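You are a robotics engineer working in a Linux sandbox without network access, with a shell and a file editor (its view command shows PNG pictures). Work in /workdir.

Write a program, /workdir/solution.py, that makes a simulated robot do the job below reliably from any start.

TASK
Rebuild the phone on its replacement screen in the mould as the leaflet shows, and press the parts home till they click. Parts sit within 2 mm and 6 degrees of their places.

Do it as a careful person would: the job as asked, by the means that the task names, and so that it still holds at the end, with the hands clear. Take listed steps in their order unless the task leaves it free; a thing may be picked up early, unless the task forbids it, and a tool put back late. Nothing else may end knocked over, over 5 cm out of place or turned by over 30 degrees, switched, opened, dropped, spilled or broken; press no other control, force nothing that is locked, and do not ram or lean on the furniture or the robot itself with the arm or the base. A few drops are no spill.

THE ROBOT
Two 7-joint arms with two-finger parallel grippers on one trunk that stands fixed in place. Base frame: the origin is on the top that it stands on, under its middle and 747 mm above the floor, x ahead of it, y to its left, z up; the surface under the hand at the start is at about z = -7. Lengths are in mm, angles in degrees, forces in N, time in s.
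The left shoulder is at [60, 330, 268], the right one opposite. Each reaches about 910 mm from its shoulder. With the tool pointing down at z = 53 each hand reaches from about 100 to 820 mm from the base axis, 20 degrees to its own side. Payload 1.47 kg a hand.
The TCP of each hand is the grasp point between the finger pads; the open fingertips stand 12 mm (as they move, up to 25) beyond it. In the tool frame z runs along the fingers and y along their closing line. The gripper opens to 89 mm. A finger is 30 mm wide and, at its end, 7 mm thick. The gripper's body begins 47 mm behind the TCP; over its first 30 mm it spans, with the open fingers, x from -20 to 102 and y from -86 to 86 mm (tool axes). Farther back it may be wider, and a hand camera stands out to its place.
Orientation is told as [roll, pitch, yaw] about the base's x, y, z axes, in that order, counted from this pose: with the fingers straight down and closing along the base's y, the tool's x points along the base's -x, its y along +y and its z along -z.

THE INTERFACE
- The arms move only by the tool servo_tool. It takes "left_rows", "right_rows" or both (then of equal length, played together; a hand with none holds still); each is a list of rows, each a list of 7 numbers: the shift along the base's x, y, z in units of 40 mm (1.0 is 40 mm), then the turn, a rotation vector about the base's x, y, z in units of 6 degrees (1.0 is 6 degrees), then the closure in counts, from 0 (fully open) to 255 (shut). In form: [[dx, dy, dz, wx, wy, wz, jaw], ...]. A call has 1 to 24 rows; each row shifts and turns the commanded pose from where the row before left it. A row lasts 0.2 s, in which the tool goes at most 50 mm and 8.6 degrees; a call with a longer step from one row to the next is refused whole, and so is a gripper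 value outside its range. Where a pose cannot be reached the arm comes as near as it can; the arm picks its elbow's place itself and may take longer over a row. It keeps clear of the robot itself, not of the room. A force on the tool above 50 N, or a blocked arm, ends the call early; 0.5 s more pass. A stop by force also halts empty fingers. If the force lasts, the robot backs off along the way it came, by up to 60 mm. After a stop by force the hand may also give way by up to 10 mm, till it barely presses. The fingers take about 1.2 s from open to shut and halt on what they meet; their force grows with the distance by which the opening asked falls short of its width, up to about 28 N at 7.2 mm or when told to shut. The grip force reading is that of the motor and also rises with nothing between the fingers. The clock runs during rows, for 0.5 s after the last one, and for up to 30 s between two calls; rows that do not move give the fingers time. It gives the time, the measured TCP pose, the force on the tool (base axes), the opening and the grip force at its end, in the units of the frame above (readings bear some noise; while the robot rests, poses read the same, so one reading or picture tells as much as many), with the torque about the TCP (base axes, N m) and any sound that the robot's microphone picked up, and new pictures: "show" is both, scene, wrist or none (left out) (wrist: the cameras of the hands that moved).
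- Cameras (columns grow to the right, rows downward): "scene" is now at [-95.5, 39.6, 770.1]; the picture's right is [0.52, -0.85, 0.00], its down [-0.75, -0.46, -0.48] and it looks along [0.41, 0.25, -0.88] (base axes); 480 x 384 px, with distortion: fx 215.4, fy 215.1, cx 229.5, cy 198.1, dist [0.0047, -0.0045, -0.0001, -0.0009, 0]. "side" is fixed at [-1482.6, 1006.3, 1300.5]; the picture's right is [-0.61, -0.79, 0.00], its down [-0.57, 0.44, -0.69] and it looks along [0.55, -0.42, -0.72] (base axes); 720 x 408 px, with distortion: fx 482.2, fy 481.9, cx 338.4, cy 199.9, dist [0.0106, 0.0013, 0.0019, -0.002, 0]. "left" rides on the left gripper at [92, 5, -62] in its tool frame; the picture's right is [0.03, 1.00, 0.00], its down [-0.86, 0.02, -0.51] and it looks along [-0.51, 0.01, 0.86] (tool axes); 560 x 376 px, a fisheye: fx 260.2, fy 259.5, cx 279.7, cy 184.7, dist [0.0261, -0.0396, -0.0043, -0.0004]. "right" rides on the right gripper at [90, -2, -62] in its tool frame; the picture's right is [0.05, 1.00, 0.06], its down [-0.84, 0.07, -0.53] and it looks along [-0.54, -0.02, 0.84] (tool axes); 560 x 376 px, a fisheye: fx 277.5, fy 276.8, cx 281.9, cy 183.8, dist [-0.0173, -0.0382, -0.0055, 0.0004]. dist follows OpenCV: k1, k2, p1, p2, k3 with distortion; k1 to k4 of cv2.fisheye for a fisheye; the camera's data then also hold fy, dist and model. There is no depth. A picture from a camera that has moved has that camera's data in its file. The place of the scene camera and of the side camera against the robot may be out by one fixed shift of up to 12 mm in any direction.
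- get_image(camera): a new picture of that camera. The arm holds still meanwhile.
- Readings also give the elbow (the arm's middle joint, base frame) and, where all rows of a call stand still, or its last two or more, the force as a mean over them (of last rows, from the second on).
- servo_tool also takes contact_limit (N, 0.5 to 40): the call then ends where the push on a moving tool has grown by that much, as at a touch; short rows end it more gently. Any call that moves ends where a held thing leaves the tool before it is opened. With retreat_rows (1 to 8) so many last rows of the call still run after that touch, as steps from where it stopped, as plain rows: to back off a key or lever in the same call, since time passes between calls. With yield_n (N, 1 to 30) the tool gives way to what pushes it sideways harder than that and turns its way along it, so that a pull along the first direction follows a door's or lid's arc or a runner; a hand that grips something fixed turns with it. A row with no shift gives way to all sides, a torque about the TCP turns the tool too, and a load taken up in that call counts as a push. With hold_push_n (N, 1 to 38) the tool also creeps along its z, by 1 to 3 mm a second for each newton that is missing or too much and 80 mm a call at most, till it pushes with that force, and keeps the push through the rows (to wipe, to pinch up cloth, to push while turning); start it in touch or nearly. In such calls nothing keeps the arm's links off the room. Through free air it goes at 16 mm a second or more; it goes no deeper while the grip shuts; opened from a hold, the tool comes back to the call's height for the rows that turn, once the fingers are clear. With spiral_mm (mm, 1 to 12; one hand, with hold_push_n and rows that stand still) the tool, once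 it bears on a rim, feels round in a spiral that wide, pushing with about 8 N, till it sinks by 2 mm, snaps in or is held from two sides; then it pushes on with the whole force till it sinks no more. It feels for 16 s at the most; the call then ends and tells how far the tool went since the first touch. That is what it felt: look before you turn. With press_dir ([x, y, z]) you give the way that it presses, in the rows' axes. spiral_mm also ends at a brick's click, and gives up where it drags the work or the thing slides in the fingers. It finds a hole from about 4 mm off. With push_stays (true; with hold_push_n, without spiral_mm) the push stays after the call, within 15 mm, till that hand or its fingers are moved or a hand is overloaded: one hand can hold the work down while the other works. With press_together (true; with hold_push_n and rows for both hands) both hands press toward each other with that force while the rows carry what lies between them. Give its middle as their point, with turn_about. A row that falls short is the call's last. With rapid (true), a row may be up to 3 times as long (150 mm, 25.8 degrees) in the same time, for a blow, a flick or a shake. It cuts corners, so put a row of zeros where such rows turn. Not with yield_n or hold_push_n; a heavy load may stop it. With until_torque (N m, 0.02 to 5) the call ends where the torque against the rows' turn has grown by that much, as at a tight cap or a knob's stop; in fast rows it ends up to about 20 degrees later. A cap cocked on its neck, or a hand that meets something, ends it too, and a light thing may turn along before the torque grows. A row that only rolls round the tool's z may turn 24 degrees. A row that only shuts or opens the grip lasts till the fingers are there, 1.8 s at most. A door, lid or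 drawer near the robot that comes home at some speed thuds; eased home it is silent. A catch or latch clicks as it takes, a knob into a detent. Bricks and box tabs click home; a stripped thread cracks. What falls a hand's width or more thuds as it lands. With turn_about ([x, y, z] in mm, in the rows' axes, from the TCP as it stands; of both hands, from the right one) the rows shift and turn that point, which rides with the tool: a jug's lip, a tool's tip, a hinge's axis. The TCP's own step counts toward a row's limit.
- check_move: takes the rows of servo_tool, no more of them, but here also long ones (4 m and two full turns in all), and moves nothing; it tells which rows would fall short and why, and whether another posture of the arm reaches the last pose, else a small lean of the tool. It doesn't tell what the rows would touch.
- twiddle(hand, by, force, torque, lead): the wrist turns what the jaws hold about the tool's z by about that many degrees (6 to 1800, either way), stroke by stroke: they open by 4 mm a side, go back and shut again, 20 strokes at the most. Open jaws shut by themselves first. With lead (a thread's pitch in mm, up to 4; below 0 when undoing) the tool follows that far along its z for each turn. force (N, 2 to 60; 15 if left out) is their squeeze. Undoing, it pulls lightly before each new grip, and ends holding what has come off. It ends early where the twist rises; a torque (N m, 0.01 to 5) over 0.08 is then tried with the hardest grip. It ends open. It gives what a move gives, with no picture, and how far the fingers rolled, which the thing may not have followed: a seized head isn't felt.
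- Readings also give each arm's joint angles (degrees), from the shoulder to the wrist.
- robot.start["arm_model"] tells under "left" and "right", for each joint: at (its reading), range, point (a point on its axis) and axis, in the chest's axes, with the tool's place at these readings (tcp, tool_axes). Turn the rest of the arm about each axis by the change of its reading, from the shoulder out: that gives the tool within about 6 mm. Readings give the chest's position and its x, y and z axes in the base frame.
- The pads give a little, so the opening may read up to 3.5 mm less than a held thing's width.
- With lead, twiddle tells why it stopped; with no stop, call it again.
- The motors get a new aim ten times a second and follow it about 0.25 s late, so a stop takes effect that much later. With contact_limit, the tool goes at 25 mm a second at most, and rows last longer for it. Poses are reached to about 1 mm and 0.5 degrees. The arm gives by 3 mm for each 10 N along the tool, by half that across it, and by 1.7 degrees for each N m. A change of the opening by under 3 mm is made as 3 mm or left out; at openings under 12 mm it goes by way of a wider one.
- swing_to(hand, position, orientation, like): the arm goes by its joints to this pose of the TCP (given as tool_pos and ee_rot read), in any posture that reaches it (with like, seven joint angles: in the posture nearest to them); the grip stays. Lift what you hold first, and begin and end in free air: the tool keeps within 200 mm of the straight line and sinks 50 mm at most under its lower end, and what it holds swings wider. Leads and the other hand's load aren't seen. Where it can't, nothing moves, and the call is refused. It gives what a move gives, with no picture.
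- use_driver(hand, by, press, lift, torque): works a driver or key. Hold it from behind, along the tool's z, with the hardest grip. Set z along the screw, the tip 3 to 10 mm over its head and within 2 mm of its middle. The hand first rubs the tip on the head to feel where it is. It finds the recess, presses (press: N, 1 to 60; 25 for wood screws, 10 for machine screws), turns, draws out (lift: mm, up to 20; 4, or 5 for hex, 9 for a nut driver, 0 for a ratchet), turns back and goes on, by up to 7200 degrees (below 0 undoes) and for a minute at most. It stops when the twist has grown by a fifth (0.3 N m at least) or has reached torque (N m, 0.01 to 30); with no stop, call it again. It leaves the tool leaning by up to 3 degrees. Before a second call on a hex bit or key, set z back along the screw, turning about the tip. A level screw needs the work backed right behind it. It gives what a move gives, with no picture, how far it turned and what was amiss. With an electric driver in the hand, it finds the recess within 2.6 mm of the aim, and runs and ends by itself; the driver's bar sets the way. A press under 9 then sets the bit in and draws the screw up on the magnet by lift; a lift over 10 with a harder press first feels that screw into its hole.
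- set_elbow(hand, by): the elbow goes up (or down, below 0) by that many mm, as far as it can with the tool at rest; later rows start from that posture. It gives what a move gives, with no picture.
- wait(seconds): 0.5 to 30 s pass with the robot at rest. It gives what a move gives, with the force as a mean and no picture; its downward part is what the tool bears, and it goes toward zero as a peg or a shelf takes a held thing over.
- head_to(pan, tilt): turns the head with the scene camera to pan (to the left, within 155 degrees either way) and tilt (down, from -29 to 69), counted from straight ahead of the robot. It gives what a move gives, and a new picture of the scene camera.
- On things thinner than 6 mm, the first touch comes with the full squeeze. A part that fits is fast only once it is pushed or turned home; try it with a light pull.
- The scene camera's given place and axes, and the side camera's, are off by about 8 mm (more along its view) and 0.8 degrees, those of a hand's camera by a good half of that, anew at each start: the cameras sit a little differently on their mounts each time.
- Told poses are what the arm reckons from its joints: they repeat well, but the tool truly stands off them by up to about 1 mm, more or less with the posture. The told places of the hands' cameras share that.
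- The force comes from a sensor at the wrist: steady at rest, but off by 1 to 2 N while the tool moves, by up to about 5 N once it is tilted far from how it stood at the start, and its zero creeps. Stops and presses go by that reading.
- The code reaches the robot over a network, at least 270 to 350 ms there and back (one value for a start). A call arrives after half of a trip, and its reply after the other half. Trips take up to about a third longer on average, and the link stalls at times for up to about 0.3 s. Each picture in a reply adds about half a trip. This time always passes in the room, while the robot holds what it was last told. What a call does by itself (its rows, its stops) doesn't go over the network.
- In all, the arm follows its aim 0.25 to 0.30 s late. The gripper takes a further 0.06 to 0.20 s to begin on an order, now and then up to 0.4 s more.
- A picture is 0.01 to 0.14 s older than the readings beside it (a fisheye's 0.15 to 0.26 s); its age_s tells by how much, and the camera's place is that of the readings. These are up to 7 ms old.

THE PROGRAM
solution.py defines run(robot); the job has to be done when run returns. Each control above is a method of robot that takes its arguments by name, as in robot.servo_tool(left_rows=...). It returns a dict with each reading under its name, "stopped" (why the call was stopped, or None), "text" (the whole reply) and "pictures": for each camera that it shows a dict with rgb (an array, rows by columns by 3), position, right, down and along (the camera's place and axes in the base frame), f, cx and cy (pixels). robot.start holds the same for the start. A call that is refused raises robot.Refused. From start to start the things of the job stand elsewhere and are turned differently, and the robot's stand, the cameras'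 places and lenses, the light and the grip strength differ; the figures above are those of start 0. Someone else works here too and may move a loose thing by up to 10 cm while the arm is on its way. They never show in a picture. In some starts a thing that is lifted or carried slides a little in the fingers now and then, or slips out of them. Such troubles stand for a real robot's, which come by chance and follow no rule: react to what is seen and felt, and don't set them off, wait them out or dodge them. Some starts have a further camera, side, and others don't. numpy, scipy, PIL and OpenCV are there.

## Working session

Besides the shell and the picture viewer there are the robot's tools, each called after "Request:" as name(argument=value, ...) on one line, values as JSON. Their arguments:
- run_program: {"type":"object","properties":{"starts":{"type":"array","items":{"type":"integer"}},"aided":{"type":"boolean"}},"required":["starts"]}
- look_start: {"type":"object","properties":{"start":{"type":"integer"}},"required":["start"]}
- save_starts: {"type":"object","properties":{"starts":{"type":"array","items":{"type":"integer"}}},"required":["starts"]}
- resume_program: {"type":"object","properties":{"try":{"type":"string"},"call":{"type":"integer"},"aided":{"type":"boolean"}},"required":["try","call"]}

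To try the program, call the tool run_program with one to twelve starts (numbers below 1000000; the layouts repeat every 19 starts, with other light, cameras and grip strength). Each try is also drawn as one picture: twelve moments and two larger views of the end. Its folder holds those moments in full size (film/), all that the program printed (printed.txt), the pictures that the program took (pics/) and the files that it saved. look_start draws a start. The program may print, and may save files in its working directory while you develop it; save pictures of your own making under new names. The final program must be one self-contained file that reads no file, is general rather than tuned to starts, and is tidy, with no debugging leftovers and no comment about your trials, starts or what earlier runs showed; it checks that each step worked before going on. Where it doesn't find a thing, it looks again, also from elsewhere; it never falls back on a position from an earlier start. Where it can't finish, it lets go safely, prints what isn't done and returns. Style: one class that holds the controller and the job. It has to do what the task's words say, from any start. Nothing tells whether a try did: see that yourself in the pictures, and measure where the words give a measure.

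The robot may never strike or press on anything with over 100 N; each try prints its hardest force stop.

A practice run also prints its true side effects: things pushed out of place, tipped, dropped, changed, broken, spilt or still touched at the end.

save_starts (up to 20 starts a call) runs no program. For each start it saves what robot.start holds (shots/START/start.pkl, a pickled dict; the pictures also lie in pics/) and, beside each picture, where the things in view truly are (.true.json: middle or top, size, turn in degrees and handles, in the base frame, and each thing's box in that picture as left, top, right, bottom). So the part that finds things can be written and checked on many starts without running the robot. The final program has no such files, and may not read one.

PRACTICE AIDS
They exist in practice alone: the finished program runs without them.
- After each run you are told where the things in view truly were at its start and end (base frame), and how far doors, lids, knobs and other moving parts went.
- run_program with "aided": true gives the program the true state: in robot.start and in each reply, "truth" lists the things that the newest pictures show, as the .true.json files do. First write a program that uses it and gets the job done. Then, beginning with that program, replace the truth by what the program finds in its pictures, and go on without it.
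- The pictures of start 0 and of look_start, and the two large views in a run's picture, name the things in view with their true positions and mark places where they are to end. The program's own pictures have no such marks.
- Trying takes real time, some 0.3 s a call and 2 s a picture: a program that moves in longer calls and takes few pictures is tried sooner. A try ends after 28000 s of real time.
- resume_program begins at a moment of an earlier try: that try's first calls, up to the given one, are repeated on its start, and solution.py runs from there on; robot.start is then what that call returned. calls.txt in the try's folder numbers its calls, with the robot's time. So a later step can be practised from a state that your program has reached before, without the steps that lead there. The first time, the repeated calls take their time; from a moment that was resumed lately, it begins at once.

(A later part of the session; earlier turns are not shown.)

```bash
cd /workdir && wc -l src/*.py && cat build.sh mk.sh ed.py && cat src/p6_job.py
```

```text
   12 src/p0_head.py
  122 src/p1_models.py
   62 src/p1b_consts.py
  147 src/p2_helpers.py
  335 src/p3_vision.py
  248 src/p4_motion.py
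  294 src/p5_find.py
  518 src/p6_job.py
 1738 total
#!/bin/bash
# build.sh [experiment.py]  -> solution.py
cd /workdir; if [ -n "$1" ]; then cat src/p*.py x0.py $1 > solution.py; else cat src/p*.py > solution.py; fi; python3 -m py_compile solution.py
#!/bin/bash
cd /workdir; cat src/p*.py > solution.py
for f in "$@"; do python3 -c "
import sys; from dev import NAMES
print(open('$f').read().replace('__NAMES__', repr(NAMES)))" >> solution.py; done
python3 -m py_compile solution.py && echo built
import glob
def _f(p): return glob.glob(f'/workdir/src/{p}_*.py')[0]
def sub(p,a,b,new):
    p=_f(p); s=open(p).read(); i=s.index(a); j=s.index(b,i) if b else len(s); open(p,'w').write(s[:i]+new+s[j:])
def rep(p,a,b):
    p=_f(p); s=open(p).read(); assert a in s,a; open(p,'w').write(s.replace(a,b))

    # ---- Planning a grip ----

    def fingertips(self, tool, opening, slack=0.0):
        """Points on the ends of both fingers, and within some slack round them."""
        reach, z = FINGER_WIDTH / 2 + slack / 4, -self.tip_length(opening)
        tip = lattice((-reach, opening / 2 + 0.3, z), (reach, opening / 2 + FINGER_END + slack, z), (21, 9, 1))
        return carry(tool, np.r_[tip, tip * (1, -1, 1)])

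    def pad_edges(self, tool, width):
        """Points along both fingertips, just within the width that they close on."""
        reach, z = FINGER_WIDTH / 2, -self.tip_length(width)
        edge = np.linspace((-reach, width / 2 - 1.5, z), (reach, width / 2 - 1.5, z), 21)
        return carry(tool, np.r_[edge, edge * (1, -1, 1)])

    def overlap(self, points, model, pose):
        """How far each of some points would have to rise to be clear of a thing."""
        local = carry(np.linalg.inv(pose), points)[:, None] / self.scale
        low, high = model.boxes[:, 0], model.boxes[:, 1]
        over = ((local[..., :2] > low[:, :2]) & (local[..., :2] < high[:, :2])).all(-1)
        return np.max((high[:, 2] - local[..., 2]) * over, axis=1, initial=0.0) * self.scale

    def neighbours(self, hand, name, points):
        """How far each of some points near a part would have to rise to be clear of the mould and the other parts."""
        place = self.places[name]
        things = [(self.model(other), pose) for other, pose in self.places.items()
                  if other != name and apart(pose[:3, 3], place[:3, 3]) < 130]
        things += [self.backdrop(hand, place)] if self.backdrop(hand, place) else []
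        return np.max([np.zeros(len(points))] + [self.overlap(points, *thing) for thing in things], axis=0)

    def clutter(self, hand, name, points):
        """The same with the dark trays and their pale pedestals, as the last close pictures show them."""
        rises, pad = [self.neighbours(hand, name, points)], self.mould[hand][2, 3]

        def within(thing, pose, margin):
            local = carry(np.linalg.inv(levelled(pose)), points)[:, :2]
            return (np.abs(local) < self.model(thing).corners.max(0)[:2] * self.scale + margin).all(1)

        bare = ~within("mould", self.mould[hand], 3) & ~within(name, self.places[name], 1.5)
        at_stand = np.any([within(other, stand, 35) for other, stand in self.stands.items()], axis=0)
        for level, darkest, palest, where in ((TRAY, 25, 90, bare), (PEDESTAL, 78, 255, bare & at_stand)):
            for shot in self.close_shots:
                seen = self.sample(shot, at_height(points[:, :2], pad + level)[None], 2)[0][0]
                where = where & (np.ptp(seen, axis=1) < 15) & (darkest < seen[:, 1]) & (seen[:, 1] < palest)
            rises.append((pad + level - points[:, 2]) * where * bool(self.close_shots))
        return np.max(rises, axis=0)

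    def fallen(self, hand, name):
        """Tells whether a part lies anywhere but level on a pedestal."""
        place = self.places[name]
        return tilt_of(place) > 6 or not -4 < place[2, 3] - self.mould[hand][2, 3] - PEDESTAL < 3

    def lies_thin(self, hand, name):
        """Tells whether a board or a sheet lies flat on the ground, too low for the pads."""
        return name in THIN and self.fallen(hand, name) and tilt_of(self.places[name]) < 4

    def floor_under(self, name):
        return carry(self.places[name], self.model(name).corners * self.scale)[:, 2].min()

    def release_pose(self, hand, name, grip, width):
        """The lowest pose that holds a part over its seat and touches nothing, and the part's fall from there.

        Where the hand has to lean, the part's low edge is set over its place and the rest falls flat.
        """
        seat, corners = self.seat(hand, name), self.model(name).corners * self.scale
        tool = self.leaned_in_reach(hand, seat @ grip)
        gaps = carry(tool @ np.linalg.inv(grip), corners) - carry(seat, corners)
        gaps = gaps[corners[:, 2] == 0]
        tool[:3, 3] -= gaps[gaps[:, 2].argmin()]
        lift = self.overlap(self.fingertips(tool, width, 2.5), *self.backdrop(hand, seat)).max()
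        return raised(tool, lift), lift + np.ptp(gaps[:, 2]) / 2

    def grip_pose(self, name, grip, flip, shift, pitch, roll, pinch):
        """The tool's pose in a part's axes for one of its grips, leaned so that both pads still hold it.

        In a pinch the low corners of the fingertips hold it instead.
        """
        yaw, x, y, width, depth = grip
        tips = pose_at((x * self.scale, y * self.scale, -depth), yaw + flip)
        if shift:
            tips = tips @ pose_at((shift + np.linalg.inv(tips)[0, 3], 0, 0))
        if pitch:
            way = np.sign(pitch)
            span = way * carry(np.linalg.inv(tips), self.model(name).corners * self.scale)[:, 0]
            sink = min(np.ptp(span), 12) / 2 * np.tan(np.radians(abs(pitch)))
            corner = (way * min(span.max() + 1, FINGER_WIDTH / 2), 0, -sink)
            if pinch:
                corner = (way * (span.mean() + 2), 0, depth)
            tips = tips @ pose_at(corner, axes=turn([0, pitch, 0])) @ pose_at((-way * FINGER_WIDTH / 2, 0, 0))
        sink = width / 2 * np.tan(np.radians(abs(roll)))
        return moved(tips, (0, 0, -sink, roll, 0, 0)) @ pose_at((0, 0, self.tip_length(width * self.scale)))

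    def ways(self, hand, name):
        """The ways in which a hand can take a part to its seat, the best first."""
        place, seat, fallen = self.places[name], self.seat(hand, name), self.fallen(hand, name)
        parking = self.parking(OTHER[hand], [place[:3, 3], seat[:3, 3]])[0]
        leans = sorted(product(range(-24, 25, 3), range(-9, 10, 3)), key=lambda lean: abs(lean[0]) + 2 * abs(lean[1]))
        shifts = (0, -9, 9, -13, 13, -17, 17)[:1 if not fallen else 5 if name in POCKETED else 7]
        styles = [(shift, False) for shift in shifts] + [(0, True)] * self.lies_thin(hand, name)
        grips = [grip for grip in GRIPS[name] if self.roll[name] != 90 or grip[0] == 0]
        found = []
        for (rank, grip), flip, (shift, pinch) in product(enumerate(grips), (0, 180), styles):
            width, least = grip[3] * self.scale, np.inf
            for pitch, roll in leans:
                effort = abs(pitch) / 12 + abs(roll) * (0.1 + width / 200)
                if effort + np.hypot(pitch, roll) / 5 > least + 1 or (pinch and (abs(pitch) < 12 or roll)):
                    continue
                hold, put = self.grip_pose(name, grip, flip, shift, pitch, roll, pinch), None
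                for spin in range(0, 360, max(self.model(name).symmetry, 30)):
                    take = place @ pose_at((0, 0, 0), spin) @ hold
                    if self.strain(hand, take) == np.inf:
                        continue
                    if put is None:
                        put, fall = self.release_pose(hand, name, hold, width)
                    ease = effort + self.strain(hand, take) + self.strain(hand, put)
                    least = min(least, ease)
                    if ease < min(least + 3, np.inf):
                        keys = [(name, rank, (yaw_of(take) + 15) % 180 // 30), (name, rank, hand, flip, shift, spin)]
                        risk = self.risk(hand, name, grip, take, pinch)
                        cost = ease + risk + fall / 2 + abs(shift) / 15 + 1.5 * sum(map(self.tried.count, keys))
                        found.append(SimpleNamespace(cost=cost + parking, risk=risk,
                                                     note=(rank, flip, shift, spin, pitch, roll, round(float(fall), 1), round(tilt_of(put))),  # DEV
                                                     keys=keys, grip=hold, take=take, put=put, width=width))
        return sorted(found, key=lambda way: way.cost)

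    def risk(self, hand, name, grip, take, pinch):
        """What speaks against a grip: that the fingers are held up, so that they would ride over the part's edge."""
        width, fallen = grip[3] * self.scale, self.fallen(hand, name)
        tips, faces = self.fingertips(take, width, 5.0), self.pad_edges(take, width)
        ground = self.floor_under(name) if fallen else -np.inf
        under_tips, under_faces = (np.sort(rises * (points[:, 2] + rises > ground + 1.3)) for points, rises in (
            (tips, self.clutter(hand, name, tips)), (faces, self.neighbours(hand, name, faces))))
        held_up = max(under_tips[-4], under_faces[-1], ground - tips[:, 2].min(), 0)
        depths = np.split(self.overlap(faces, self.model(name), self.places[name]) - held_up, 2)
        bite = min(np.percentile(depth[depth > 0], 70) + 1.5 * pinch if depth.max() > 0.5 else 0 for depth in depths)
        crosswise = (grip != GRIPS[name][0] and not fallen) * (4 if name in THIN else 1)
        return 3 * max(2.7 - bite, 0) + width / 25 * (bite < 2.6) + 4 * (bite < 1.8) + crosswise

    def over(self, hand, tool, opening, height, load=((0, 0, 0),)):
        """A pose shifted up or down till the fingertips, and the corners of a load, are a height over the pad."""
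        points = np.r_[self.fingertips(tool, opening), carry(tool, load)]
        return raised(tool, self.mould[hand][2, 3] + height - points[:, 2].min())

    def choose_way(self, hand, name):
        """The best way to take a part that the arm says it can go, if there is one."""
        for way in self.ways(hand, name)[:16]:
            start, end = (self.over(hand, pose, way.width, CARRY) for pose in (way.take, way.put))
            across = self.route(hand, end, 0, start)
            if self.can_go(hand, [start, way.take, start] + across[::len(across) // 10 + 1] + [end, way.put]):
                print("  way", hand, way.note, round(way.cost, 1), "risk", round(way.risk, 1), "r", round(self.polar(hand, way.take[:3, 3])[0]), round(self.polar(hand, way.put[:3, 3])[0]))  # DEV
                return way
            print("  no way", way.note)  # DEV
            self.tried.append(way.keys[1])
        return None

    def rear_spot(self, name, place, bearing):
        """The spot just behind the top edge of a part from which it can be pushed toward a bearing."""
        model = self.model(name)
        middle = place @ pose_at(model.boxes[0].mean(0) * (1, 1, 0) * self.scale, bearing - yaw_of(place))
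        lane = lattice((-70, -FINGER_END, 0), (0, FINGER_END, 0), (141, 7, 1))
        heights = self.overlap(carry(middle, lane), model, place)
        rear = np.argmin(lane[:, 0] * (heights > 0))
        return carry(middle, (lane[rear, 0] - 2.2, 0, heights[rear] - 1))

    def resting_poses(self, hand, name, place, bearing=None):
        """The ways in which the shut fingers can rest on a part and on nothing else, the best first.

        To push it toward a bearing they may lean on its rear edge, like a wedge, instead of on its top.
        """
        yaw, x, y = PRESSES.get(name, (0, 0, 0))
        model, at_seat, found = self.model(name), self.at_seat(self.working, name), []
        top = carry(place, np.r_[model.boxes[0].mean(0)[:2], model.corners[:, 2].max()] * self.scale)
        styles = [(top, yaw_of(place) + yaw + 90 * quarter, 0 if at_seat else 18, quarter % 2) for quarter in range(4)]
        if bearing is not None and (name in POCKETED or not at_seat):
            rear = self.rear_spot(name, place, bearing)
            gain = 12 if abs(self.floor_under(name) - self.mould[hand][2, 3] - TRAY) < 2.5 else 4
            styles += [(rear, bearing + 180, WEDGE, -gain), (rear, bearing, -WEDGE, 1 - gain)]
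        for number, (spot, heading, pitch, cost) in enumerate(styles):
            middle = carry(place, (x * self.scale, y * self.scale, 0)) if number in (0, 2) else spot
            pose = moved(pose_at(middle, heading), (0, 0, 0, 0, pitch, 0))
            for _ in range(3):
                pose = self.leaned_in_reach(hand, pose, 7.0)
                tips = self.fingertips(pose, 0)
                lowest = tips[tips[:, 2] < tips[:, 2].min() + 0.3].mean(0)
                pose[:3, 3] += (spot - lowest) * ((1, 1, 1) if tilt_of(pose) > 1.5 else (0, 0, 1))
            key = (name, "rest", hand, number)
            rubbing = self.clutter(hand, name, self.fingertips(pose, 0, 0.5)).max()
            cost += self.strain(hand, pose) + 3 * min(rubbing, 6) + 3 * self.tried.count(key)
            found.append(SimpleNamespace(pose=pose, cost=cost, key=key, wedge=number > 3))
        return sorted(found, key=lambda way: way.cost)

    def open_ground(self, hand, name):
        """A pose near a hemmed-in part to which it can be slid, with more room for the fingers."""
        place, corners = levelled(self.places[name]), self.model(name).corners * self.scale
        floor = raised(place, self.floor_under(name) + 2 - place[2, 3])
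        body, room = (carry(floor, lattice(corners.min(0) - margin, corners.max(0) + margin, (15, 15, 1)) * (1, 1, 0))
                      for margin in (0, 14))
        options = []
        for bearing in range(0, 360, 30):
            key = (name, "slide", bearing // 60)
            effort = self.resting_poses(hand, name, self.places[name], bearing)[0].cost / 3 + 2 * self.tried.count(key)
            for distance in (10, 17, 25):
                step = turn([0, 0, bearing]) @ (distance, 0, 0)
                goal = place[:3, 3] + step
                blocked = [np.mean(self.clutter(hand, name, points) > 0)
                           for points in (body + step / 2, body + step, room + step)]
                cost = (effort + np.dot(blocked, (30, 30, 10)) + apart(goal, self.wrist_room(hand, goal)) / 10
                        + (distance + apart(goal, self.seat(hand, name)[:3, 3])) / 50)
                options.append((cost, key, pose_at(step) @ place))
        _, key, goal = min(options, key=lambda option: option[0])
        self.tried.append(key)
        return goal

    # ---- Handling a part ----

    def offset(self, hand, name):
        """How a part lies against its seat: a shift and a rotation vector in the seat's axes."""
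        step = np.linalg.inv(self.seat(hand, name)) @ self.places[name]
< truncated lines 244-279 >
            bottom = raised(bottom, beneath - 0.5)
        touched = self.feel(hand, raised(way.take, 7), 3.0) or self.feel(hand, bottom)
        if not touched and self.tool(hand)[2, 3] > bottom[2, 3] + 0.45:
            touched = self.feel(hand, raised(bottom, -0.5))
        if touched and self.tool(hand)[2, 3] - way.take[2, 3] > 6:
            raise RuntimeError(f"something is in the way of the {name}")
        if touched and self.lies_thin(hand, name):
            self.play(hand, [self.pushed(hand, self.tool(hand), 1.0)] * 2)
        self.close_on(hand, way.width)
        if not touched and self.opening(hand) > way.width + 1.2:
            print("regrip", self.opening(hand), end=" ")  # DEV
            self.jaws(hand, opening)
            self.play(hand, [raised(self.aim[hand], max(GRIPS[name][0][4], 1.2))] * 3)
            self.close_on(hand, way.width)
        slip, self.carried[name] = between(way.take, self.tool(hand)), True
        print("grip", touched, slip.round(2)[:3], round(way.width, 1), self.opening(hand), self.force(hand), end=" ")  # DEV
        lifted = raised(self.tool(hand), 6)
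        if self.play(hand, self.line(self.aim[hand], lifted, 3.0) + [lifted] * 2) and self.force(hand)[2] > rest[2] - 1.8:
            self.jaws(hand, 0)
        print("lifted", self.opening(hand), (self.force(hand) - rest).round(1))  # DEV
        if self.jaw[hand] < 255 or self.force(hand)[2] < rest[2] - 1.8 or abs(self.opening(hand) - way.width) > 2.5:
            self.let_go(hand)
            raise RuntimeError(f"the fingers missed the {name}")
        return moved(way.grip, slip * (1, 0, 1, 0, 1, 0))

    def bring(self, hand, name, grip, width):
        """Carries a part low over the work till it hangs over its seat, and takes a picture of it there."""
        put, held = self.release_pose(hand, name, grip, width)[0], np.linalg.inv(grip)
        load = carry(held, self.model(name).corners * self.scale)
        start, end, hover = (self.over(hand, pose, width, height, load)
                             for pose, height in ((self.aim[hand], CARRY), (put, CARRY), (put, HOVER)))
        poses = self.line(self.aim[hand], start, 6.0) + [start]
        poses += self.crossing(hand, start, end, self.wrist_now(hand), 25.0) + [end] + self.line(end, hover, 4.0)
        arrived = self.play(hand, poses + [hover] * 4, show="wrist")
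        reached = np.argmin([apart(pose[:3, 3], self.tool(hand)[:3, 3]) for pose in poses])
        self.trails[name] = [(pose @ held)[:3, 3] for pose in poses[reached::-1]]
        self.tried, self.attempts, self.misses[name], self.last_seen[name] = [], 0, [], len(self.album)
        if not arrived or self.opening(hand) < width - 4:
            del self.places[name]
            raise RuntimeError(f"the {name} did not get to the mould")
        self.places[name] = self.tool(hand) @ held
        self.trim(hand)
        return self.shot(hand)

    def lay_in(self, hand, name, shot, width):
        """Measures a held part and its seat in one picture, lowers the part and lets go of it."""
        guess = self.places[name]
        self.measure_phone(hand, [self.without(shot, name, guess)])
        shot.dimmest = 0.3
        along = np.abs(guess[:3, :3].T @ shot.tool[:3, :3])
        match = self.settle_fit([shot], name, guess, (*(along @ (2.0, 0.3, 0.3)), 0.7), self.backdrop(hand, guess),
                                tilt=(along @ (1.0, 6.0, 0.0))[:2])
        # One picture cannot tell a small part's slight slide in the fingers from its height in them.
        slid = np.abs(between(guess, match.pose)[:3]).max() > (2.3 if name in POCKETED else 0.9)
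        part = match.pose if match.likeness > (0.4 if slid else 1 if name in POCKETED else LIKE) else guess
        print("  held", round(match.likeness, 2), round(match.visible, 2), between(guess, match.pose).round(2), "phone", between(np.eye(4), self.phone).round(2)[[0, 1, 5]], end=" ")  # DEV
        self.record("held", name, [shot], guess=guess, pose=match.pose, likeness=match.likeness)  # DEV
        grip = np.linalg.inv(part) @ shot.tool
        put, fall = self.release_pose(hand, name, grip, width)
        goal = raised(put, 0.5)
        aim = goal.copy()
        for _ in range(5):
            touched = self.feel(hand, raised(aim, max(3.0, self.aim[hand][2, 3] - aim[2, 3])), 3.0) or self.feel(hand, aim, 1.5)
            error = self.tool(hand)[:2, 3] - goal[:2, 3]
            if touched or np.linalg.norm(error) < 0.3:
                break
            aim[:2, 3] -= error / 2
        print("put", _, touched, (self.tool(hand) - goal)[:3, 3].round(2), "fall", round(fall, 1))  # DEV
        self.let_go(hand)
        self.places[name] = raised(self.seat(hand, name), TRAY - POST if self.roll[name] else 1.0)

    def let_go(self, hand):
        """Opens the fingers just enough to free what they hold, and lifts them clear."""
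        self.jaws(hand, max(self.opening(hand) + 7, 14.0))
        self.lift_clear(hand)

    def lift_clear(self, hand):
        above = self.over(hand, self.aim[hand], self.opening(hand), CARRY + 9)
        if above[2, 3] > self.aim[hand][2, 3] and not self.play(hand, self.line(self.aim[hand], above, 6.0)):
            self.back_off(hand)

    def pushed(self, hand, pose, depth):
        """A pose aimed into the work, and a little toward the shoulder, as a loaded arm creeps outward."""
        inward = unit(self.shoulder(hand) - pose[:2, 3])
        return pose_at(np.r_[0.3 * inward, -1] * depth) @ pose

    def choose_rest(self, hand, name, ways, step=(0, 0)):
        """The best way to rest the fingers on a part that the arm says it can go, with a step aside and up again."""
        for way in ways:
            above, aside = self.over(hand, way.pose, 0, CARRY + 9), pose_at((*step, 0))
            if way.cost < np.inf and self.can_go(hand, [above, way.pose, aside @ way.pose, aside @ above]):
                print("  rest", way.key[2:], round(way.cost, 1), end=" ")  # DEV
                self.tried.append(way.key)
                return way
            self.tried += [way.key] * 3
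        raise RuntimeError(f"the {hand} hand cannot reach the {name}")

    def touch(self, hand, name, pose):
        """Sets the shut fingers on a part, and gives the force that they read in free air."""
        self.jaws(hand, 0)
        self.travel(hand, self.over(hand, pose, 0, CARRY + 2))
        rest = self.force(hand)
        if not (self.feel(hand, raised(pose, 6), 3.0) or self.feel(hand, raised(pose, -6))):
            raise RuntimeError(f"the fingers do not feel the {name}")
        self.spot = pose  # DEV
        print(" touch", round(tilt_of(pose)), round(self.tool(hand)[2, 3] - pose[2, 3], 2), end=" ")  # DEV
        if self.tool(hand)[2, 3] - pose[2, 3] > 5 + tilt_of(self.places[name]) / 4:
            raise RuntimeError(f"something is in the way of the {name}")
        return rest

    def slide(self, hand, name, goal, beyond=0.0):
        """Slides a part to a pose, with the fingers resting on it and going on by some way beyond."""
        place = self.lying(hand, name)
        ahead = unit(goal[:2, 3] - place[:2, 3])
        ways = self.resting_poses(hand, name, place, np.degrees(np.arctan2(*ahead[::-1])))
        way = self.choose_rest(hand, name, ways, goal[:2, 3] - place[:2, 3])
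        self.touch(hand, name, way.pose)
        self.tried.remove(way.key)
        start = self.pushed(hand, self.tool(hand), 0 if way.wedge else SLIDE_DEPTH)
        if way.wedge:
            motion, beyond = pose_at((*goal[:2, 3] - place[:2, 3], 0)), max(beyond, 1.5)
        else:
            motion = levelled(goal) @ np.linalg.inv(levelled(place))
        end = pose_at((*beyond * ahead, -motion[2, 3])) @ motion @ start
        self.play(hand, [start] * 2)
        self.play(hand, self.line(start, end, 1.5) + [end] * 2, contact_limit=8.0)
        print("slid", between(start, end).round(1)[[0, 1, 5]], between(start, self.tool(hand)).round(1)[[0, 1, 2, 5]], self.force(hand))  # DEV
        self.lift_clear(hand)
        self.places[name] = goal.copy()

    def press(self, hand, name, limit):
        """Presses a part straight down, harder step by step, till it clicks or the force is at a limit."""
        way = self.choose_rest(hand, name, self.resting_poses(hand, name, self.seat(hand, name)))
        rest, touch = self.touch(hand, name, way.pose), self.tool(hand)
        self.tried.remove(way.key)
        for _ in range(16):
            push = self.force(hand) - rest
            if self.clicked or push[2] > limit:
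                break
            step = float(np.clip((limit + 2 - push[2]) / 2.6, 1.0, 2.0))
            if not self.play(hand, [pose_at((*0.15 * push[:2], 0)) @ self.pushed(hand, self.aim[hand], step)] * 2):
                break
        print("pressed", (self.force(hand) - rest).round(), (self.tool(hand) - self.spot)[:3, 3].round(2), self.clicked)  # DEV
        self.play(hand, self.line(self.aim[hand], raised(touch, 2), 3.0))
        self.lift_clear(hand)

    def recover(self, hand):
        """Sets down whatever a hand still holds, and lifts the hand clear."""
        if self.jaw[hand] == 255 and self.opening(hand) > 3:
            if self.force(hand)[2] < 4:
                self.feel(hand, self.over(hand, self.aim[hand], self.opening(hand), MAT), 2.0)
            self.let_go(hand)
        self.lift_clear(hand)

    # ---- The job ----

    def hand_for(self, name):
        """The hand that is best placed for the next thing to do with a part."""
        def cost(hand):
            if self.at_seat(self.working, name):
                effort = self.resting_poses(hand, name, self.seat(hand, name))[0].cost
            else:
                effort = min((way.cost for way in self.ways(hand, name)), default=np.inf)
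            return effort + 1.5 * (hand != self.working), self.polar(hand, self.places[name][:3, 3])[0]
        return min(HANDS, key=cost)

    def fetch(self, hand, name, sure):
        """Lays a part in its seat or, where the fingers cannot get round it, slides it into the open first."""
        self.clicked, self.attempts = False, self.attempts + 1
        if self.attempts % 5 == 0 and not sure:
            self.misses[name].append(self.places.pop(name)[:3, 3])
            return "looked"
        way = self.choose_way(hand, name)
        hemmed_in = not way or way.risk > 10 or (way.risk > 4 and self.attempts % 4 == 0)
        if hemmed_in and self.fallen(hand, name) and not self.at_seat(hand, name):
            self.slide(hand, name, self.open_ground(hand, name))
            self.tried = [key for key in self.tried if key[1] == "slide"]
            return "slid"
        if not way:
            raise RuntimeError(f"the {hand} hand cannot take the {name} to its seat")
        grip = self.pick(hand, name, way)
        self.lay_in(hand, name, self.bring(hand, name, grip, way.width), way.width)
        return "laid in"

    def advance(self, name, steps):
        """Looks at a part and does the next thing that it needs after some steps. Gives the name of that step."""
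        if name not in self.places:
            self.look_round(name)
        self.close_shots = []
        hand = self.hand_for(name)
        if steps == ["none"]:
            self.overview(*self.on_table(self.places[name][:3, 3])[:2] * 0.55, hand)
        credit = self.locate(hand, name)
        if not credit:
            return "looked"
        if not self.at_seat(hand, name):
            return self.fetch(hand, name, credit > SURE)
        offset = self.offset(hand, name)
        print("  offset", offset.round(2), "phone", between(np.eye(4), self.phone).round(2)[[0, 1, 5]])  # DEV
        shift = np.hypot(*offset[:2]) + abs(np.radians(offset[5])) * np.abs(self.model(name).corners).max() / 2
        flat = offset[2] < (1.0 if name in UNCLIPPED else 2.3) and np.hypot(*offset[3:5]) < 5
        presses = steps[-2:].count("pressed") * (steps[-1] == "pressed")
        if self.clicked or (presses and name in UNCLIPPED and flat and shift < 1.3):
            return "home"
        if set(steps[-7:]) <= {"nudged", "pressed", "failed"} and not flat and name not in POCKETED:
            return self.fetch(hand, name, True)
        if shift > (1.1, 0.6, 0.0)[presses] or abs(offset[5]) > 5:
            beyond = 0.3 + 1.5 * (name in POCKETED and not flat) + 0.7 * steps[-3:].count("nudged")
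            self.slide(hand, name, raised(self.seat(hand, name), 1.0), beyond)
            return "nudged"
        self.press(hand, name, LIGHT_PRESS if name in UNCLIPPED else FULL_PRESS)
        return "pressed"

    def install(self, name, last_step="none"):
        """Works on one part till it is heard to click, or seen to lie flat, in its place."""
        steps, self.clicked, self.tried, self.attempts = [last_step], False, [], 0
        print("==", name, self.reading["clock"])  # DEV
        while steps[-1] != "home":
            if len(steps) > 20:
                raise RuntimeError(f"the {name} would not go home")
            try:
                steps.append(self.advance(name, steps))
            except RuntimeError as setback:
                print(f"Trying again: {setback}.")
                self.recover(self.working)
                steps.append("failed")
        self.seated.append(name)
        del self.places[name]

    def check_loose_parts(self):
        """Sees that the small parts without a clip still lie in their pockets."""
        for name in sorted(set(UNCLIPPED) & set(POCKETED)):
            self.seated.remove(name)
            self.places[name] = self.seat(self.working, name)
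            self.install(name, "pressed")

    def build(self):
        try:
            for hand in HANDS:
                self.park(hand)
            self.find_mould()
            for hand in sorted(HANDS, key=lambda hand: abs(self.polar(hand, self.mould[hand][:3, 3])[0] - 450)):
                self.calibrate(hand)
                if np.allclose(self.mount[OTHER[hand]], np.eye(4)):
                    self.mould[OTHER[hand]], self.scales[OTHER[hand]] = self.mould[hand].copy(), self.scale
            self.survey()
            for name in ORDER[:-1]:
                self.install(name)
            self.check_loose_parts()
            self.install(ORDER[-1])
        except (RuntimeError, LookupError, self.robot.Refused) as setback:
            print(f"Stopped: {setback}. Not done: {', '.join(name for name in ORDER if name not in self.seated)}.")
            if self.mould:
                self.recover(self.working)
        self.park(self.working)
        print("END", self.reading["clock"], len(self.seated))  # DEV


def run(robot):
    np.set_printoptions(suppress=True, linewidth=200, legacy="1.25")  # DEV
    import builtins; log = open("log.txt", "w", buffering=1)  # DEV
    def tee(*a, **k): builtins.print(*a, **k, file=log); str(a[0]).startswith(("Trying", "Stopped", "!!!", "END")) and builtins.print(*a)  # DEV
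    globals()["print"] = tee  # DEV
    PhoneBuilder(robot).build()
```

```bash
cd /workdir && sed -n 240,282p src/p6_job.py; cat src/p4_motion.py
```

```text
        opening = max(way.width + 8, 15.0)
        self.tried += way.keys
        self.jaws(hand, opening)
        above = self.over(hand, way.take, opening, HOVER if place[2, 3] < self.mould[hand][2, 3] else CARRY + 9)
        shot = self.look(hand, above)
        match = self.fit([shot], self.model(name), place, (0.5, 0.5, 0.01, 0.01, 0.01, 0.5), (2, 1),
                         self.backdrop(hand, place))
        print("  last look", round(match.likeness, 2), round(match.visible, 2), between(place, match.pose).round(2)[[0, 1, 5]], end=" ")  # DEV
        self.record("pre", name, [shot], guess=place, pose=match.pose, likeness=match.likeness)  # DEV
        if match.likeness < 0.3 or np.abs(between(place, match.pose)).max() > 2.5:
            raise RuntimeError(f"the {name} is no longer seen where it was")
        rest, bottom = self.force(hand), raised(way.take, -1.5 * fallen)
        beneath, beside = (self.neighbours(hand, name, points).max()
                           for points in (self.pad_edges(bottom, way.width), self.fingertips(bottom, opening)))
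        if fallen and beneath > beside + 1.5:
            bottom = raised(bottom, beneath - 0.5)
        touched = self.feel(hand, raised(way.take, 7), 3.0) or self.feel(hand, bottom)
        if not touched and self.tool(hand)[2, 3] > bottom[2, 3] + 0.45:
            touched = self.feel(hand, raised(bottom, -0.5))
        if touched and self.tool(hand)[2, 3] - way.take[2, 3] > 6:
            raise RuntimeError(f"something is in the way of the {name}")
        if touched and self.lies_thin(hand, name):
            self.play(hand, [self.pushed(hand, self.tool(hand), 1.0)] * 2)
        self.close_on(hand, way.width)
        if not touched and self.opening(hand) > way.width + 1.2:
            print("regrip", self.opening(hand), end=" ")  # DEV
            self.jaws(hand, opening)
            self.play(hand, [raised(self.aim[hand], max(GRIPS[name][0][4], 1.2))] * 3)
            self.close_on(hand, way.width)
        slip, self.carried[name] = between(way.take, self.tool(hand)), True
        print("grip", touched, slip.round(2)[:3], round(way.width, 1), self.opening(hand), self.force(hand), end=" ")  # DEV
        lifted = raised(self.tool(hand), 6)
        if self.play(hand, self.line(self.aim[hand], lifted, 3.0) + [lifted] * 2) and self.force(hand)[2] > rest[2] - 1.8:
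            self.jaws(hand, 0)
        print("lifted", self.opening(hand), (self.force(hand) - rest).round(1))  # DEV
        if self.jaw[hand] < 255 or self.force(hand)[2] < rest[2] - 1.8 or abs(self.opening(hand) - way.width) > 2.5:
            self.let_go(hand)
            raise RuntimeError(f"the fingers missed the {name}")
        return moved(way.grip, slip * (1, 0, 1, 0, 1, 0))

    def bring(self, hand, name, grip, width):
        """Carries a part low over the work till it hangs over its seat, and takes a picture of it there."""
        put, held = self.release_pose(hand, name, grip, width)[0], np.linalg.inv(grip)

    # ---- Arms ----

    def tool(self, hand):
        """The measured pose of a TCP; its axes are those of the base when the fingers point down at yaw 0."""
        axes = Rotation.from_euler("xyz", self.reading[hand + "_ee_rot"], degrees=True).as_matrix()
        return pose_at(self.reading[hand + "_tool_pos"], axes=axes)

    def opening(self, hand):
        return float(self.reading[hand + "_gripper_width"])

    def force(self, hand):
        return np.array(self.reading[hand + "_force"], float)

    def joints(self, hand):
        return np.array(self.reading[hand + "_joint angles"], float)

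    def shoulder(self, hand):
        return np.array(self.robot.start["arm_model"][hand]["point"][0][:2], float)

    def polar(self, hand, position):
        """The distance and the bearing of a place from a shoulder."""
        x, y = np.asarray(position)[:2] - self.shoulder(hand)
        return float(np.hypot(x, y)), float(np.degrees(np.arctan2(y, x)))

    def around(self, hand, distance, bearing, z):
        return np.r_[self.shoulder(hand) + distance * turn([0, 0, bearing])[:2, 0], z]

    def wrist_for(self, hand, pose):
        """The angle of the last joint that a pose takes with the elbow up, counted like a yaw."""
        return wrap(yaw_of(pose) - self.polar(hand, pose[:3, 3])[1] + 180)

    def wrist_now(self, hand):
        joint = SIDE[hand] * self.joints(hand)[6]
        return joint + wrap(self.wrist_for(hand, self.aim[hand]) - joint)

    def note(self, reply):
        """Keeps the readings of a reply, and whether a clip was heard."""
        self.reading = reply
        self.clicked |= any(sound in str(reply.get("heard")) for sound in ("snap", "click"))
        for line in reply["text"].split("\n"):  # DEV
            if not line.startswith(("left_", "right_", "chest", "head", "clock", "stops so far")) and "joints allow" not in line and "as much as was asked" not in line:  # DEV
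                print("     |", reply["clock"], line.replace("the force on the tool changed by as much as was asked; the commanded pose now lies on the row's line, as far along as the tool got", "touch")[:260])  # DEV
        return reply

    def rows_to(self, hand, poses):
        rows, last = [], self.aim[hand]
        for pose in poses:
            spin = Rotation.from_matrix(pose[:3, :3] @ last[:3, :3].T).as_rotvec(degrees=True)
            rows.append([float(v) for v in np.r_[(pose[:3, 3] - last[:3, 3]) / 40, spin / 6]] + [self.jaw[hand]])
            last = pose
        return rows

    def play(self, hand, poses, show=None, **options):
        """Takes a hand through poses, one a row. Tells whether it got to the last."""
        for first in range(0, len(poses), 24):
            chunk = poses[first:first + 24]
            if show and first + 24 >= len(poses):
                options["show"] = show
            reply = self.note(self.robot.servo_tool(**{hand + "_rows": self.rows_to(hand, chunk)}, **options))
            self.aim[hand] = chunk[-1].copy()
            short = "out of reach" in reply["text"] and np.abs(between(chunk[-1], self.tool(hand))).max() > 1.5
            if reply["stopped"] or short:
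                self.aim[hand] = self.tool(hand)
                return False
        return True

    @staticmethod
    def line(start, end, stride):
        """Poses that lead straight from one pose to another."""
        twist = between(start, end)
        count = int(max(np.linalg.norm(twist[:3]) / stride, np.linalg.norm(twist[3:]) / min(8.0, stride))) + 1
        return [moved(start, twist * k / count) for k in range(1, count + 1)]

    def wrist_room(self, hand, wrist, margin=0.0):
        """The nearest place to a given one where a wrist has room beside both arms' bases."""
        for arm, nearest in ((OTHER[hand], NEAREST_OTHER), (hand, NEAREST)):
            distance, bearing = self.polar(arm, wrist)
            wrist = self.around(arm, max(distance, nearest + margin), bearing, wrist[2])
        return wrist

    def leaned_in_reach(self, hand, pose, margin=1.0):
        """A pose leaned about its fingertips away from an arm's base, as far as the wrist needs there."""
        pivot = carry(pose, (0, 0, -22))
        for _ in range(3):
            wrist = carry(pose, (0, 0, WRIST_HEIGHT))
            axis = np.cross(unit(wrist - pivot), unit(self.wrist_room(hand, wrist, margin) - pivot))
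            pose = pose_at(pivot, axes=turn(np.degrees(axis))) @ pose_at(-pivot) @ pose
        return pose

    def crossing(self, hand, start, end, wrist, stride):
        """Poses from one pose to another that keep off the arms' bases and the stop of the last joint."""
        bearings = [self.polar(hand, pose[:3, 3])[1] for pose in (start, end)]
        yaws = yaw_of(start) + np.array([0, bearings[1] - bearings[0] + self.wrist_for(hand, end) - wrist])
        track = np.linspace(*[np.r_[carry(pose, (0, 0, WRIST_HEIGHT))[:2], pose[2, 3], yaw,
                                    between(pose_at(pose[:3, 3], yaw), pose)[3:]]
                              for pose, yaw in zip((start, end), yaws)], 101)
        track[:, :3] = [self.wrist_room(hand, place) for place in track[:, :3]]
        steps = np.diff(track, axis=0)
        effort = np.r_[0, np.cumsum(np.maximum(np.linalg.norm(steps[:, :3], axis=1) / stride
                                               + np.linalg.norm(steps[:, 4:], axis=1) * 4 / stride,
                                               np.linalg.norm(steps[:, 3:], axis=1) / 7.5) + 1e-9)]
        marks = np.linspace(0, effort[-1], int(effort[-1]) + 2)[1:-1]
        poses = []
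        for row in np.array([np.interp(marks, effort, column) for column in track.T]).T:
            axes = turn([0, 0, row[3]]) @ turn(row[4:])
            poses.append(pose_at(row[:3] - WRIST_HEIGHT * axes[:, 2] * (1, 1, 0), axes=axes))
        return poses + self.line(poses[-1] if poses else start, end, 1.05 * stride)

    def route(self, hand, goal, height, start=None, stride=40.0):
        """Poses that lead up to a height if need be, across and down to a goal."""
        wrist = self.wrist_now(hand) if start is None else self.wrist_for(hand, start)
        start = self.aim[hand] if start is None else start
        above_start, above_goal = start.copy(), goal.copy()
        above_start[2, 3], above_goal[2, 3] = max(start[2, 3], height), max(goal[2, 3], height)
        poses = self.line(start, above_start, 20.0) if start[2, 3] < height else []
        poses += self.crossing(hand, above_start, above_goal, wrist, stride)
        return poses + ([above_goal] + self.line(above_goal, goal, 15.0) if goal[2, 3] < height else [])

    def can_go(self, hand, poses):
        """Asks the arm whether it can go to a pose over the work, and from there straight through some more."""
        there = self.route(hand, poses[0], 0)
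        reply = self.robot.check_move(**{hand + "_rows": self.rows_to(hand, there[::len(there) // 8 + 1] + poses)})
        return "would fall short" not in reply["text"]

    def back_off(self, hand):
        """Takes a hand up and away from an arm's base, where the robot holds it back for being too near."""
        free = self.leaned_in_reach(hand, raised(self.aim[hand], 3), 25.0)
        poses = self.line(self.aim[hand], free, 3.0) + self.line(free, raised(free, 30), 5.0)
        if not self.play(hand, poses, contact_limit=15.0):
            position = self.aim[hand][:3, 3]
            outward = unit(position[:2] - self.shoulder(self.nearer_hand(position)))
            free = pose_at((*50 * outward, 30)) @ self.aim[hand]
            self.play(hand, self.line(self.aim[hand], free, 5.0), contact_limit=8.0)

    def swing(self, hand, pose):
        """Takes an arm by its joints to a pose, with the elbow up."""
        bearing = self.polar(hand, pose[:3, 3])[1]
        like = [-SIDE[hand] * bearing, -15, 0, 140, 0, 55, SIDE[hand] * self.wrist_for(hand, pose)]
        try:
            self.note(self.robot.swing_to(hand=hand, position=[float(v) for v in pose[:3, 3]],
                                          orientation=[0.0, 0.0, yaw_of(pose)], like=[float(v) for v in like]))
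        except self.robot.Refused as refusal:
            print("swing refused", refusal)  # DEV
            return False
        self.aim[hand] = self.tool(hand) if self.reading["stopped"] else pose.copy()
        return not self.reading["stopped"]

    def jaws(self, hand, opening):
        jaw = int(round(255 * (1 - opening / FULL_OPENING)))
        if jaw != self.jaw[hand]:
            self.jaw[hand] = jaw
            self.play(hand, [self.aim[hand]] * 2)

    def feel(self, hand, goal, stride=1.0):
        """Moves a hand slowly toward a pose. Tells whether it touched something on the way."""
        self.play(hand, self.line(self.aim[hand], goal, stride) + [goal] * 2, contact_limit=2.0)
        if not self.reading["stopped"] and np.abs(between(goal, self.tool(hand))).max() > 2.5:
            self.aim[hand] = self.tool(hand)
            raise RuntimeError(f"the {hand} hand does not get to its place")
        return bool(self.reading["stopped"])

    def travel(self, hand, goal, show=None):
        """Takes an empty hand over the work to a pose and lets it come to rest. Tells whether it got there."""
        pad = self.mould[hand][2, 3]
        height = pad + (150 if self.aim[hand][2, 3] > pad + 250 else 47)
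        arrived = self.play(hand, self.route(hand, goal, height) + [goal] * (4 if show else 2), show)
        if self.reading["stopped"]:
            raise RuntimeError(f"the {hand} hand was stopped: {self.reading['stopped']}")
        if not arrived:
            self.back_off(hand)
        self.drift.append((hand[0], *(self.tool(hand) - self.aim[hand])[:3, 3].round(1).tolist()))  # DEV
        self.trim(hand)
        return arrived

    def trim(self, hand):
        """Draws the reckoned aim toward the pose of a hand at rest in free air, as sums of rows drift."""
        self.aim[hand] = moved(self.aim[hand], between(self.aim[hand], self.tool(hand)) / 2)

    def shot(self, hand):
        return self.make_shot(hand, self.reading["pictures"][hand], self.tool(hand), self.opening(hand))

    def look(self, hand, goal):
        """A picture from a pose, or from as near to it as the arm gets."""
        if not self.travel(hand, goal, show="wrist"):
            self.play(hand, [self.aim[hand]] * 4, show="wrist")
        return self.shot(hand)

    def on_table(self, points):
        """Places in the mould's axes: x runs along the table, and y back toward the leaflet and the wall."""
        return carry(np.linalg.inv(self.mould[self.working]), points)

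    def strain(self, hand, pose):
        """How awkward a pose is for an arm; infinite where it is out of reach."""
        reach, room = (self.polar(arm, carry(pose, (0, 0, WRIST_HEIGHT)))[0] for arm in (hand, OTHER[hand]))
        wrist = abs(self.wrist_for(hand, pose))
        if not NEAREST < reach < FARTHEST or room < NEAREST_OTHER or wrist > 165:
            return np.inf
        body = carry(pose, [(-120, 0, 60), (-60, 0, 60), (0, 25, 30), (0, -25, 30)])
        gap = min(self.polar(arm, point)[0] for arm in HANDS for point in body[1:])
        inward = np.degrees(pose[:2, 2] @ unit(self.shoulder(hand) - pose[:2, 3]))
        straight_wrist = inward - np.interp(reach, (350, 700), (9, 32))
        excess = np.array([tilt_of(pose), straight_wrist, reach - 670, 120 - gap, wrist - 120,
                           self.on_table(body[0])[1] - 130])
        return float(np.maximum(excess, 0) @ (0.12, 0.5, 0.08, 0.2, 0.04, 0.02))

    def twist(self, hand):
        """How far the upper arm or the forearm is rolled away from the posture with the elbow up."""
        return np.abs(self.joints(hand)[[2, 4]] * (1, 0.6)).max()

    def parking(self, hand, places):
        """The cost and the bearing of the best way to keep an arm clear of the other one's work at some places."""
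        work = np.concatenate([np.linspace(self.shoulder(OTHER[hand]), place[:2], 8) for place in places])
        now = self.polar(hand, self.aim[hand][:3, 3])[1]
        options = []
        for bearing in SIDE[hand] * np.arange(-60, 111, 10):
            gaps = np.array([np.linalg.norm(work - self.around(hand, distance, bearing, 0)[:2], axis=1).min()
                             for distance in (300, -85)])
            x, y, _ = self.on_table([self.around(hand, 300, angle, 0) for angle in np.linspace(now, bearing, 10)]).T
            excess = np.r_[(300, 220) - gaps, y.max() - max(200, y[0] + 1), abs(x[-1]) - 520, abs(bearing - now)]
            options.append((np.maximum(excess, 0) @ (1 / 15, 1 / 30, 1 / 3, 1 / 100, 1 / 1000), bearing))
        return min(options)

    def park(self, hand, bearing=None):
        """Lifts a hand high over the work, draws it in with its elbow up, and feels its way round to a bearing."""
        now = SIDE[hand] * max(SIDE[hand] * self.polar(hand, self.aim[hand][:3, 3])[1], -60)
        wrist = float(np.clip(self.wrist_now(hand), -80, 80))
        low, high, aside = (pose_at(self.around(hand, 300, angle, z), angle + 180 + wrist)
                            for angle, z in ((now, 370), (now, 470), (now if bearing is None else bearing, 470)))
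        for _ in range(3):
            height = self.aim[hand][2, 3]
            if height < 350 and not self.play(hand, self.route(hand, low, min(height + 40, 370))):
                self.back_off(hand)
        if np.abs(between(self.aim[hand], high)).max() > 5:
            self.play(hand, self.route(hand, high, 0) + [high] * 2)
        if self.twist(hand) > 35:
            self.swing(hand, high)
        if np.abs(between(self.aim[hand], aside)).max() > 5:
            self.play(hand, self.route(hand, aside, 0), contact_limit=15.0)
            if self.reading["stopped"]:
                self.play(hand, self.route(hand, high, 0, stride=10.0)[:4])

    def make_room(self, hand, places):
        """Parks the other arm away from where a hand is going to work."""
        self.working = hand
        self.park(OTHER[hand], self.parking(OTHER[hand], places)[1])
        if self.twist(hand) > 55:
            self.park(hand)
```

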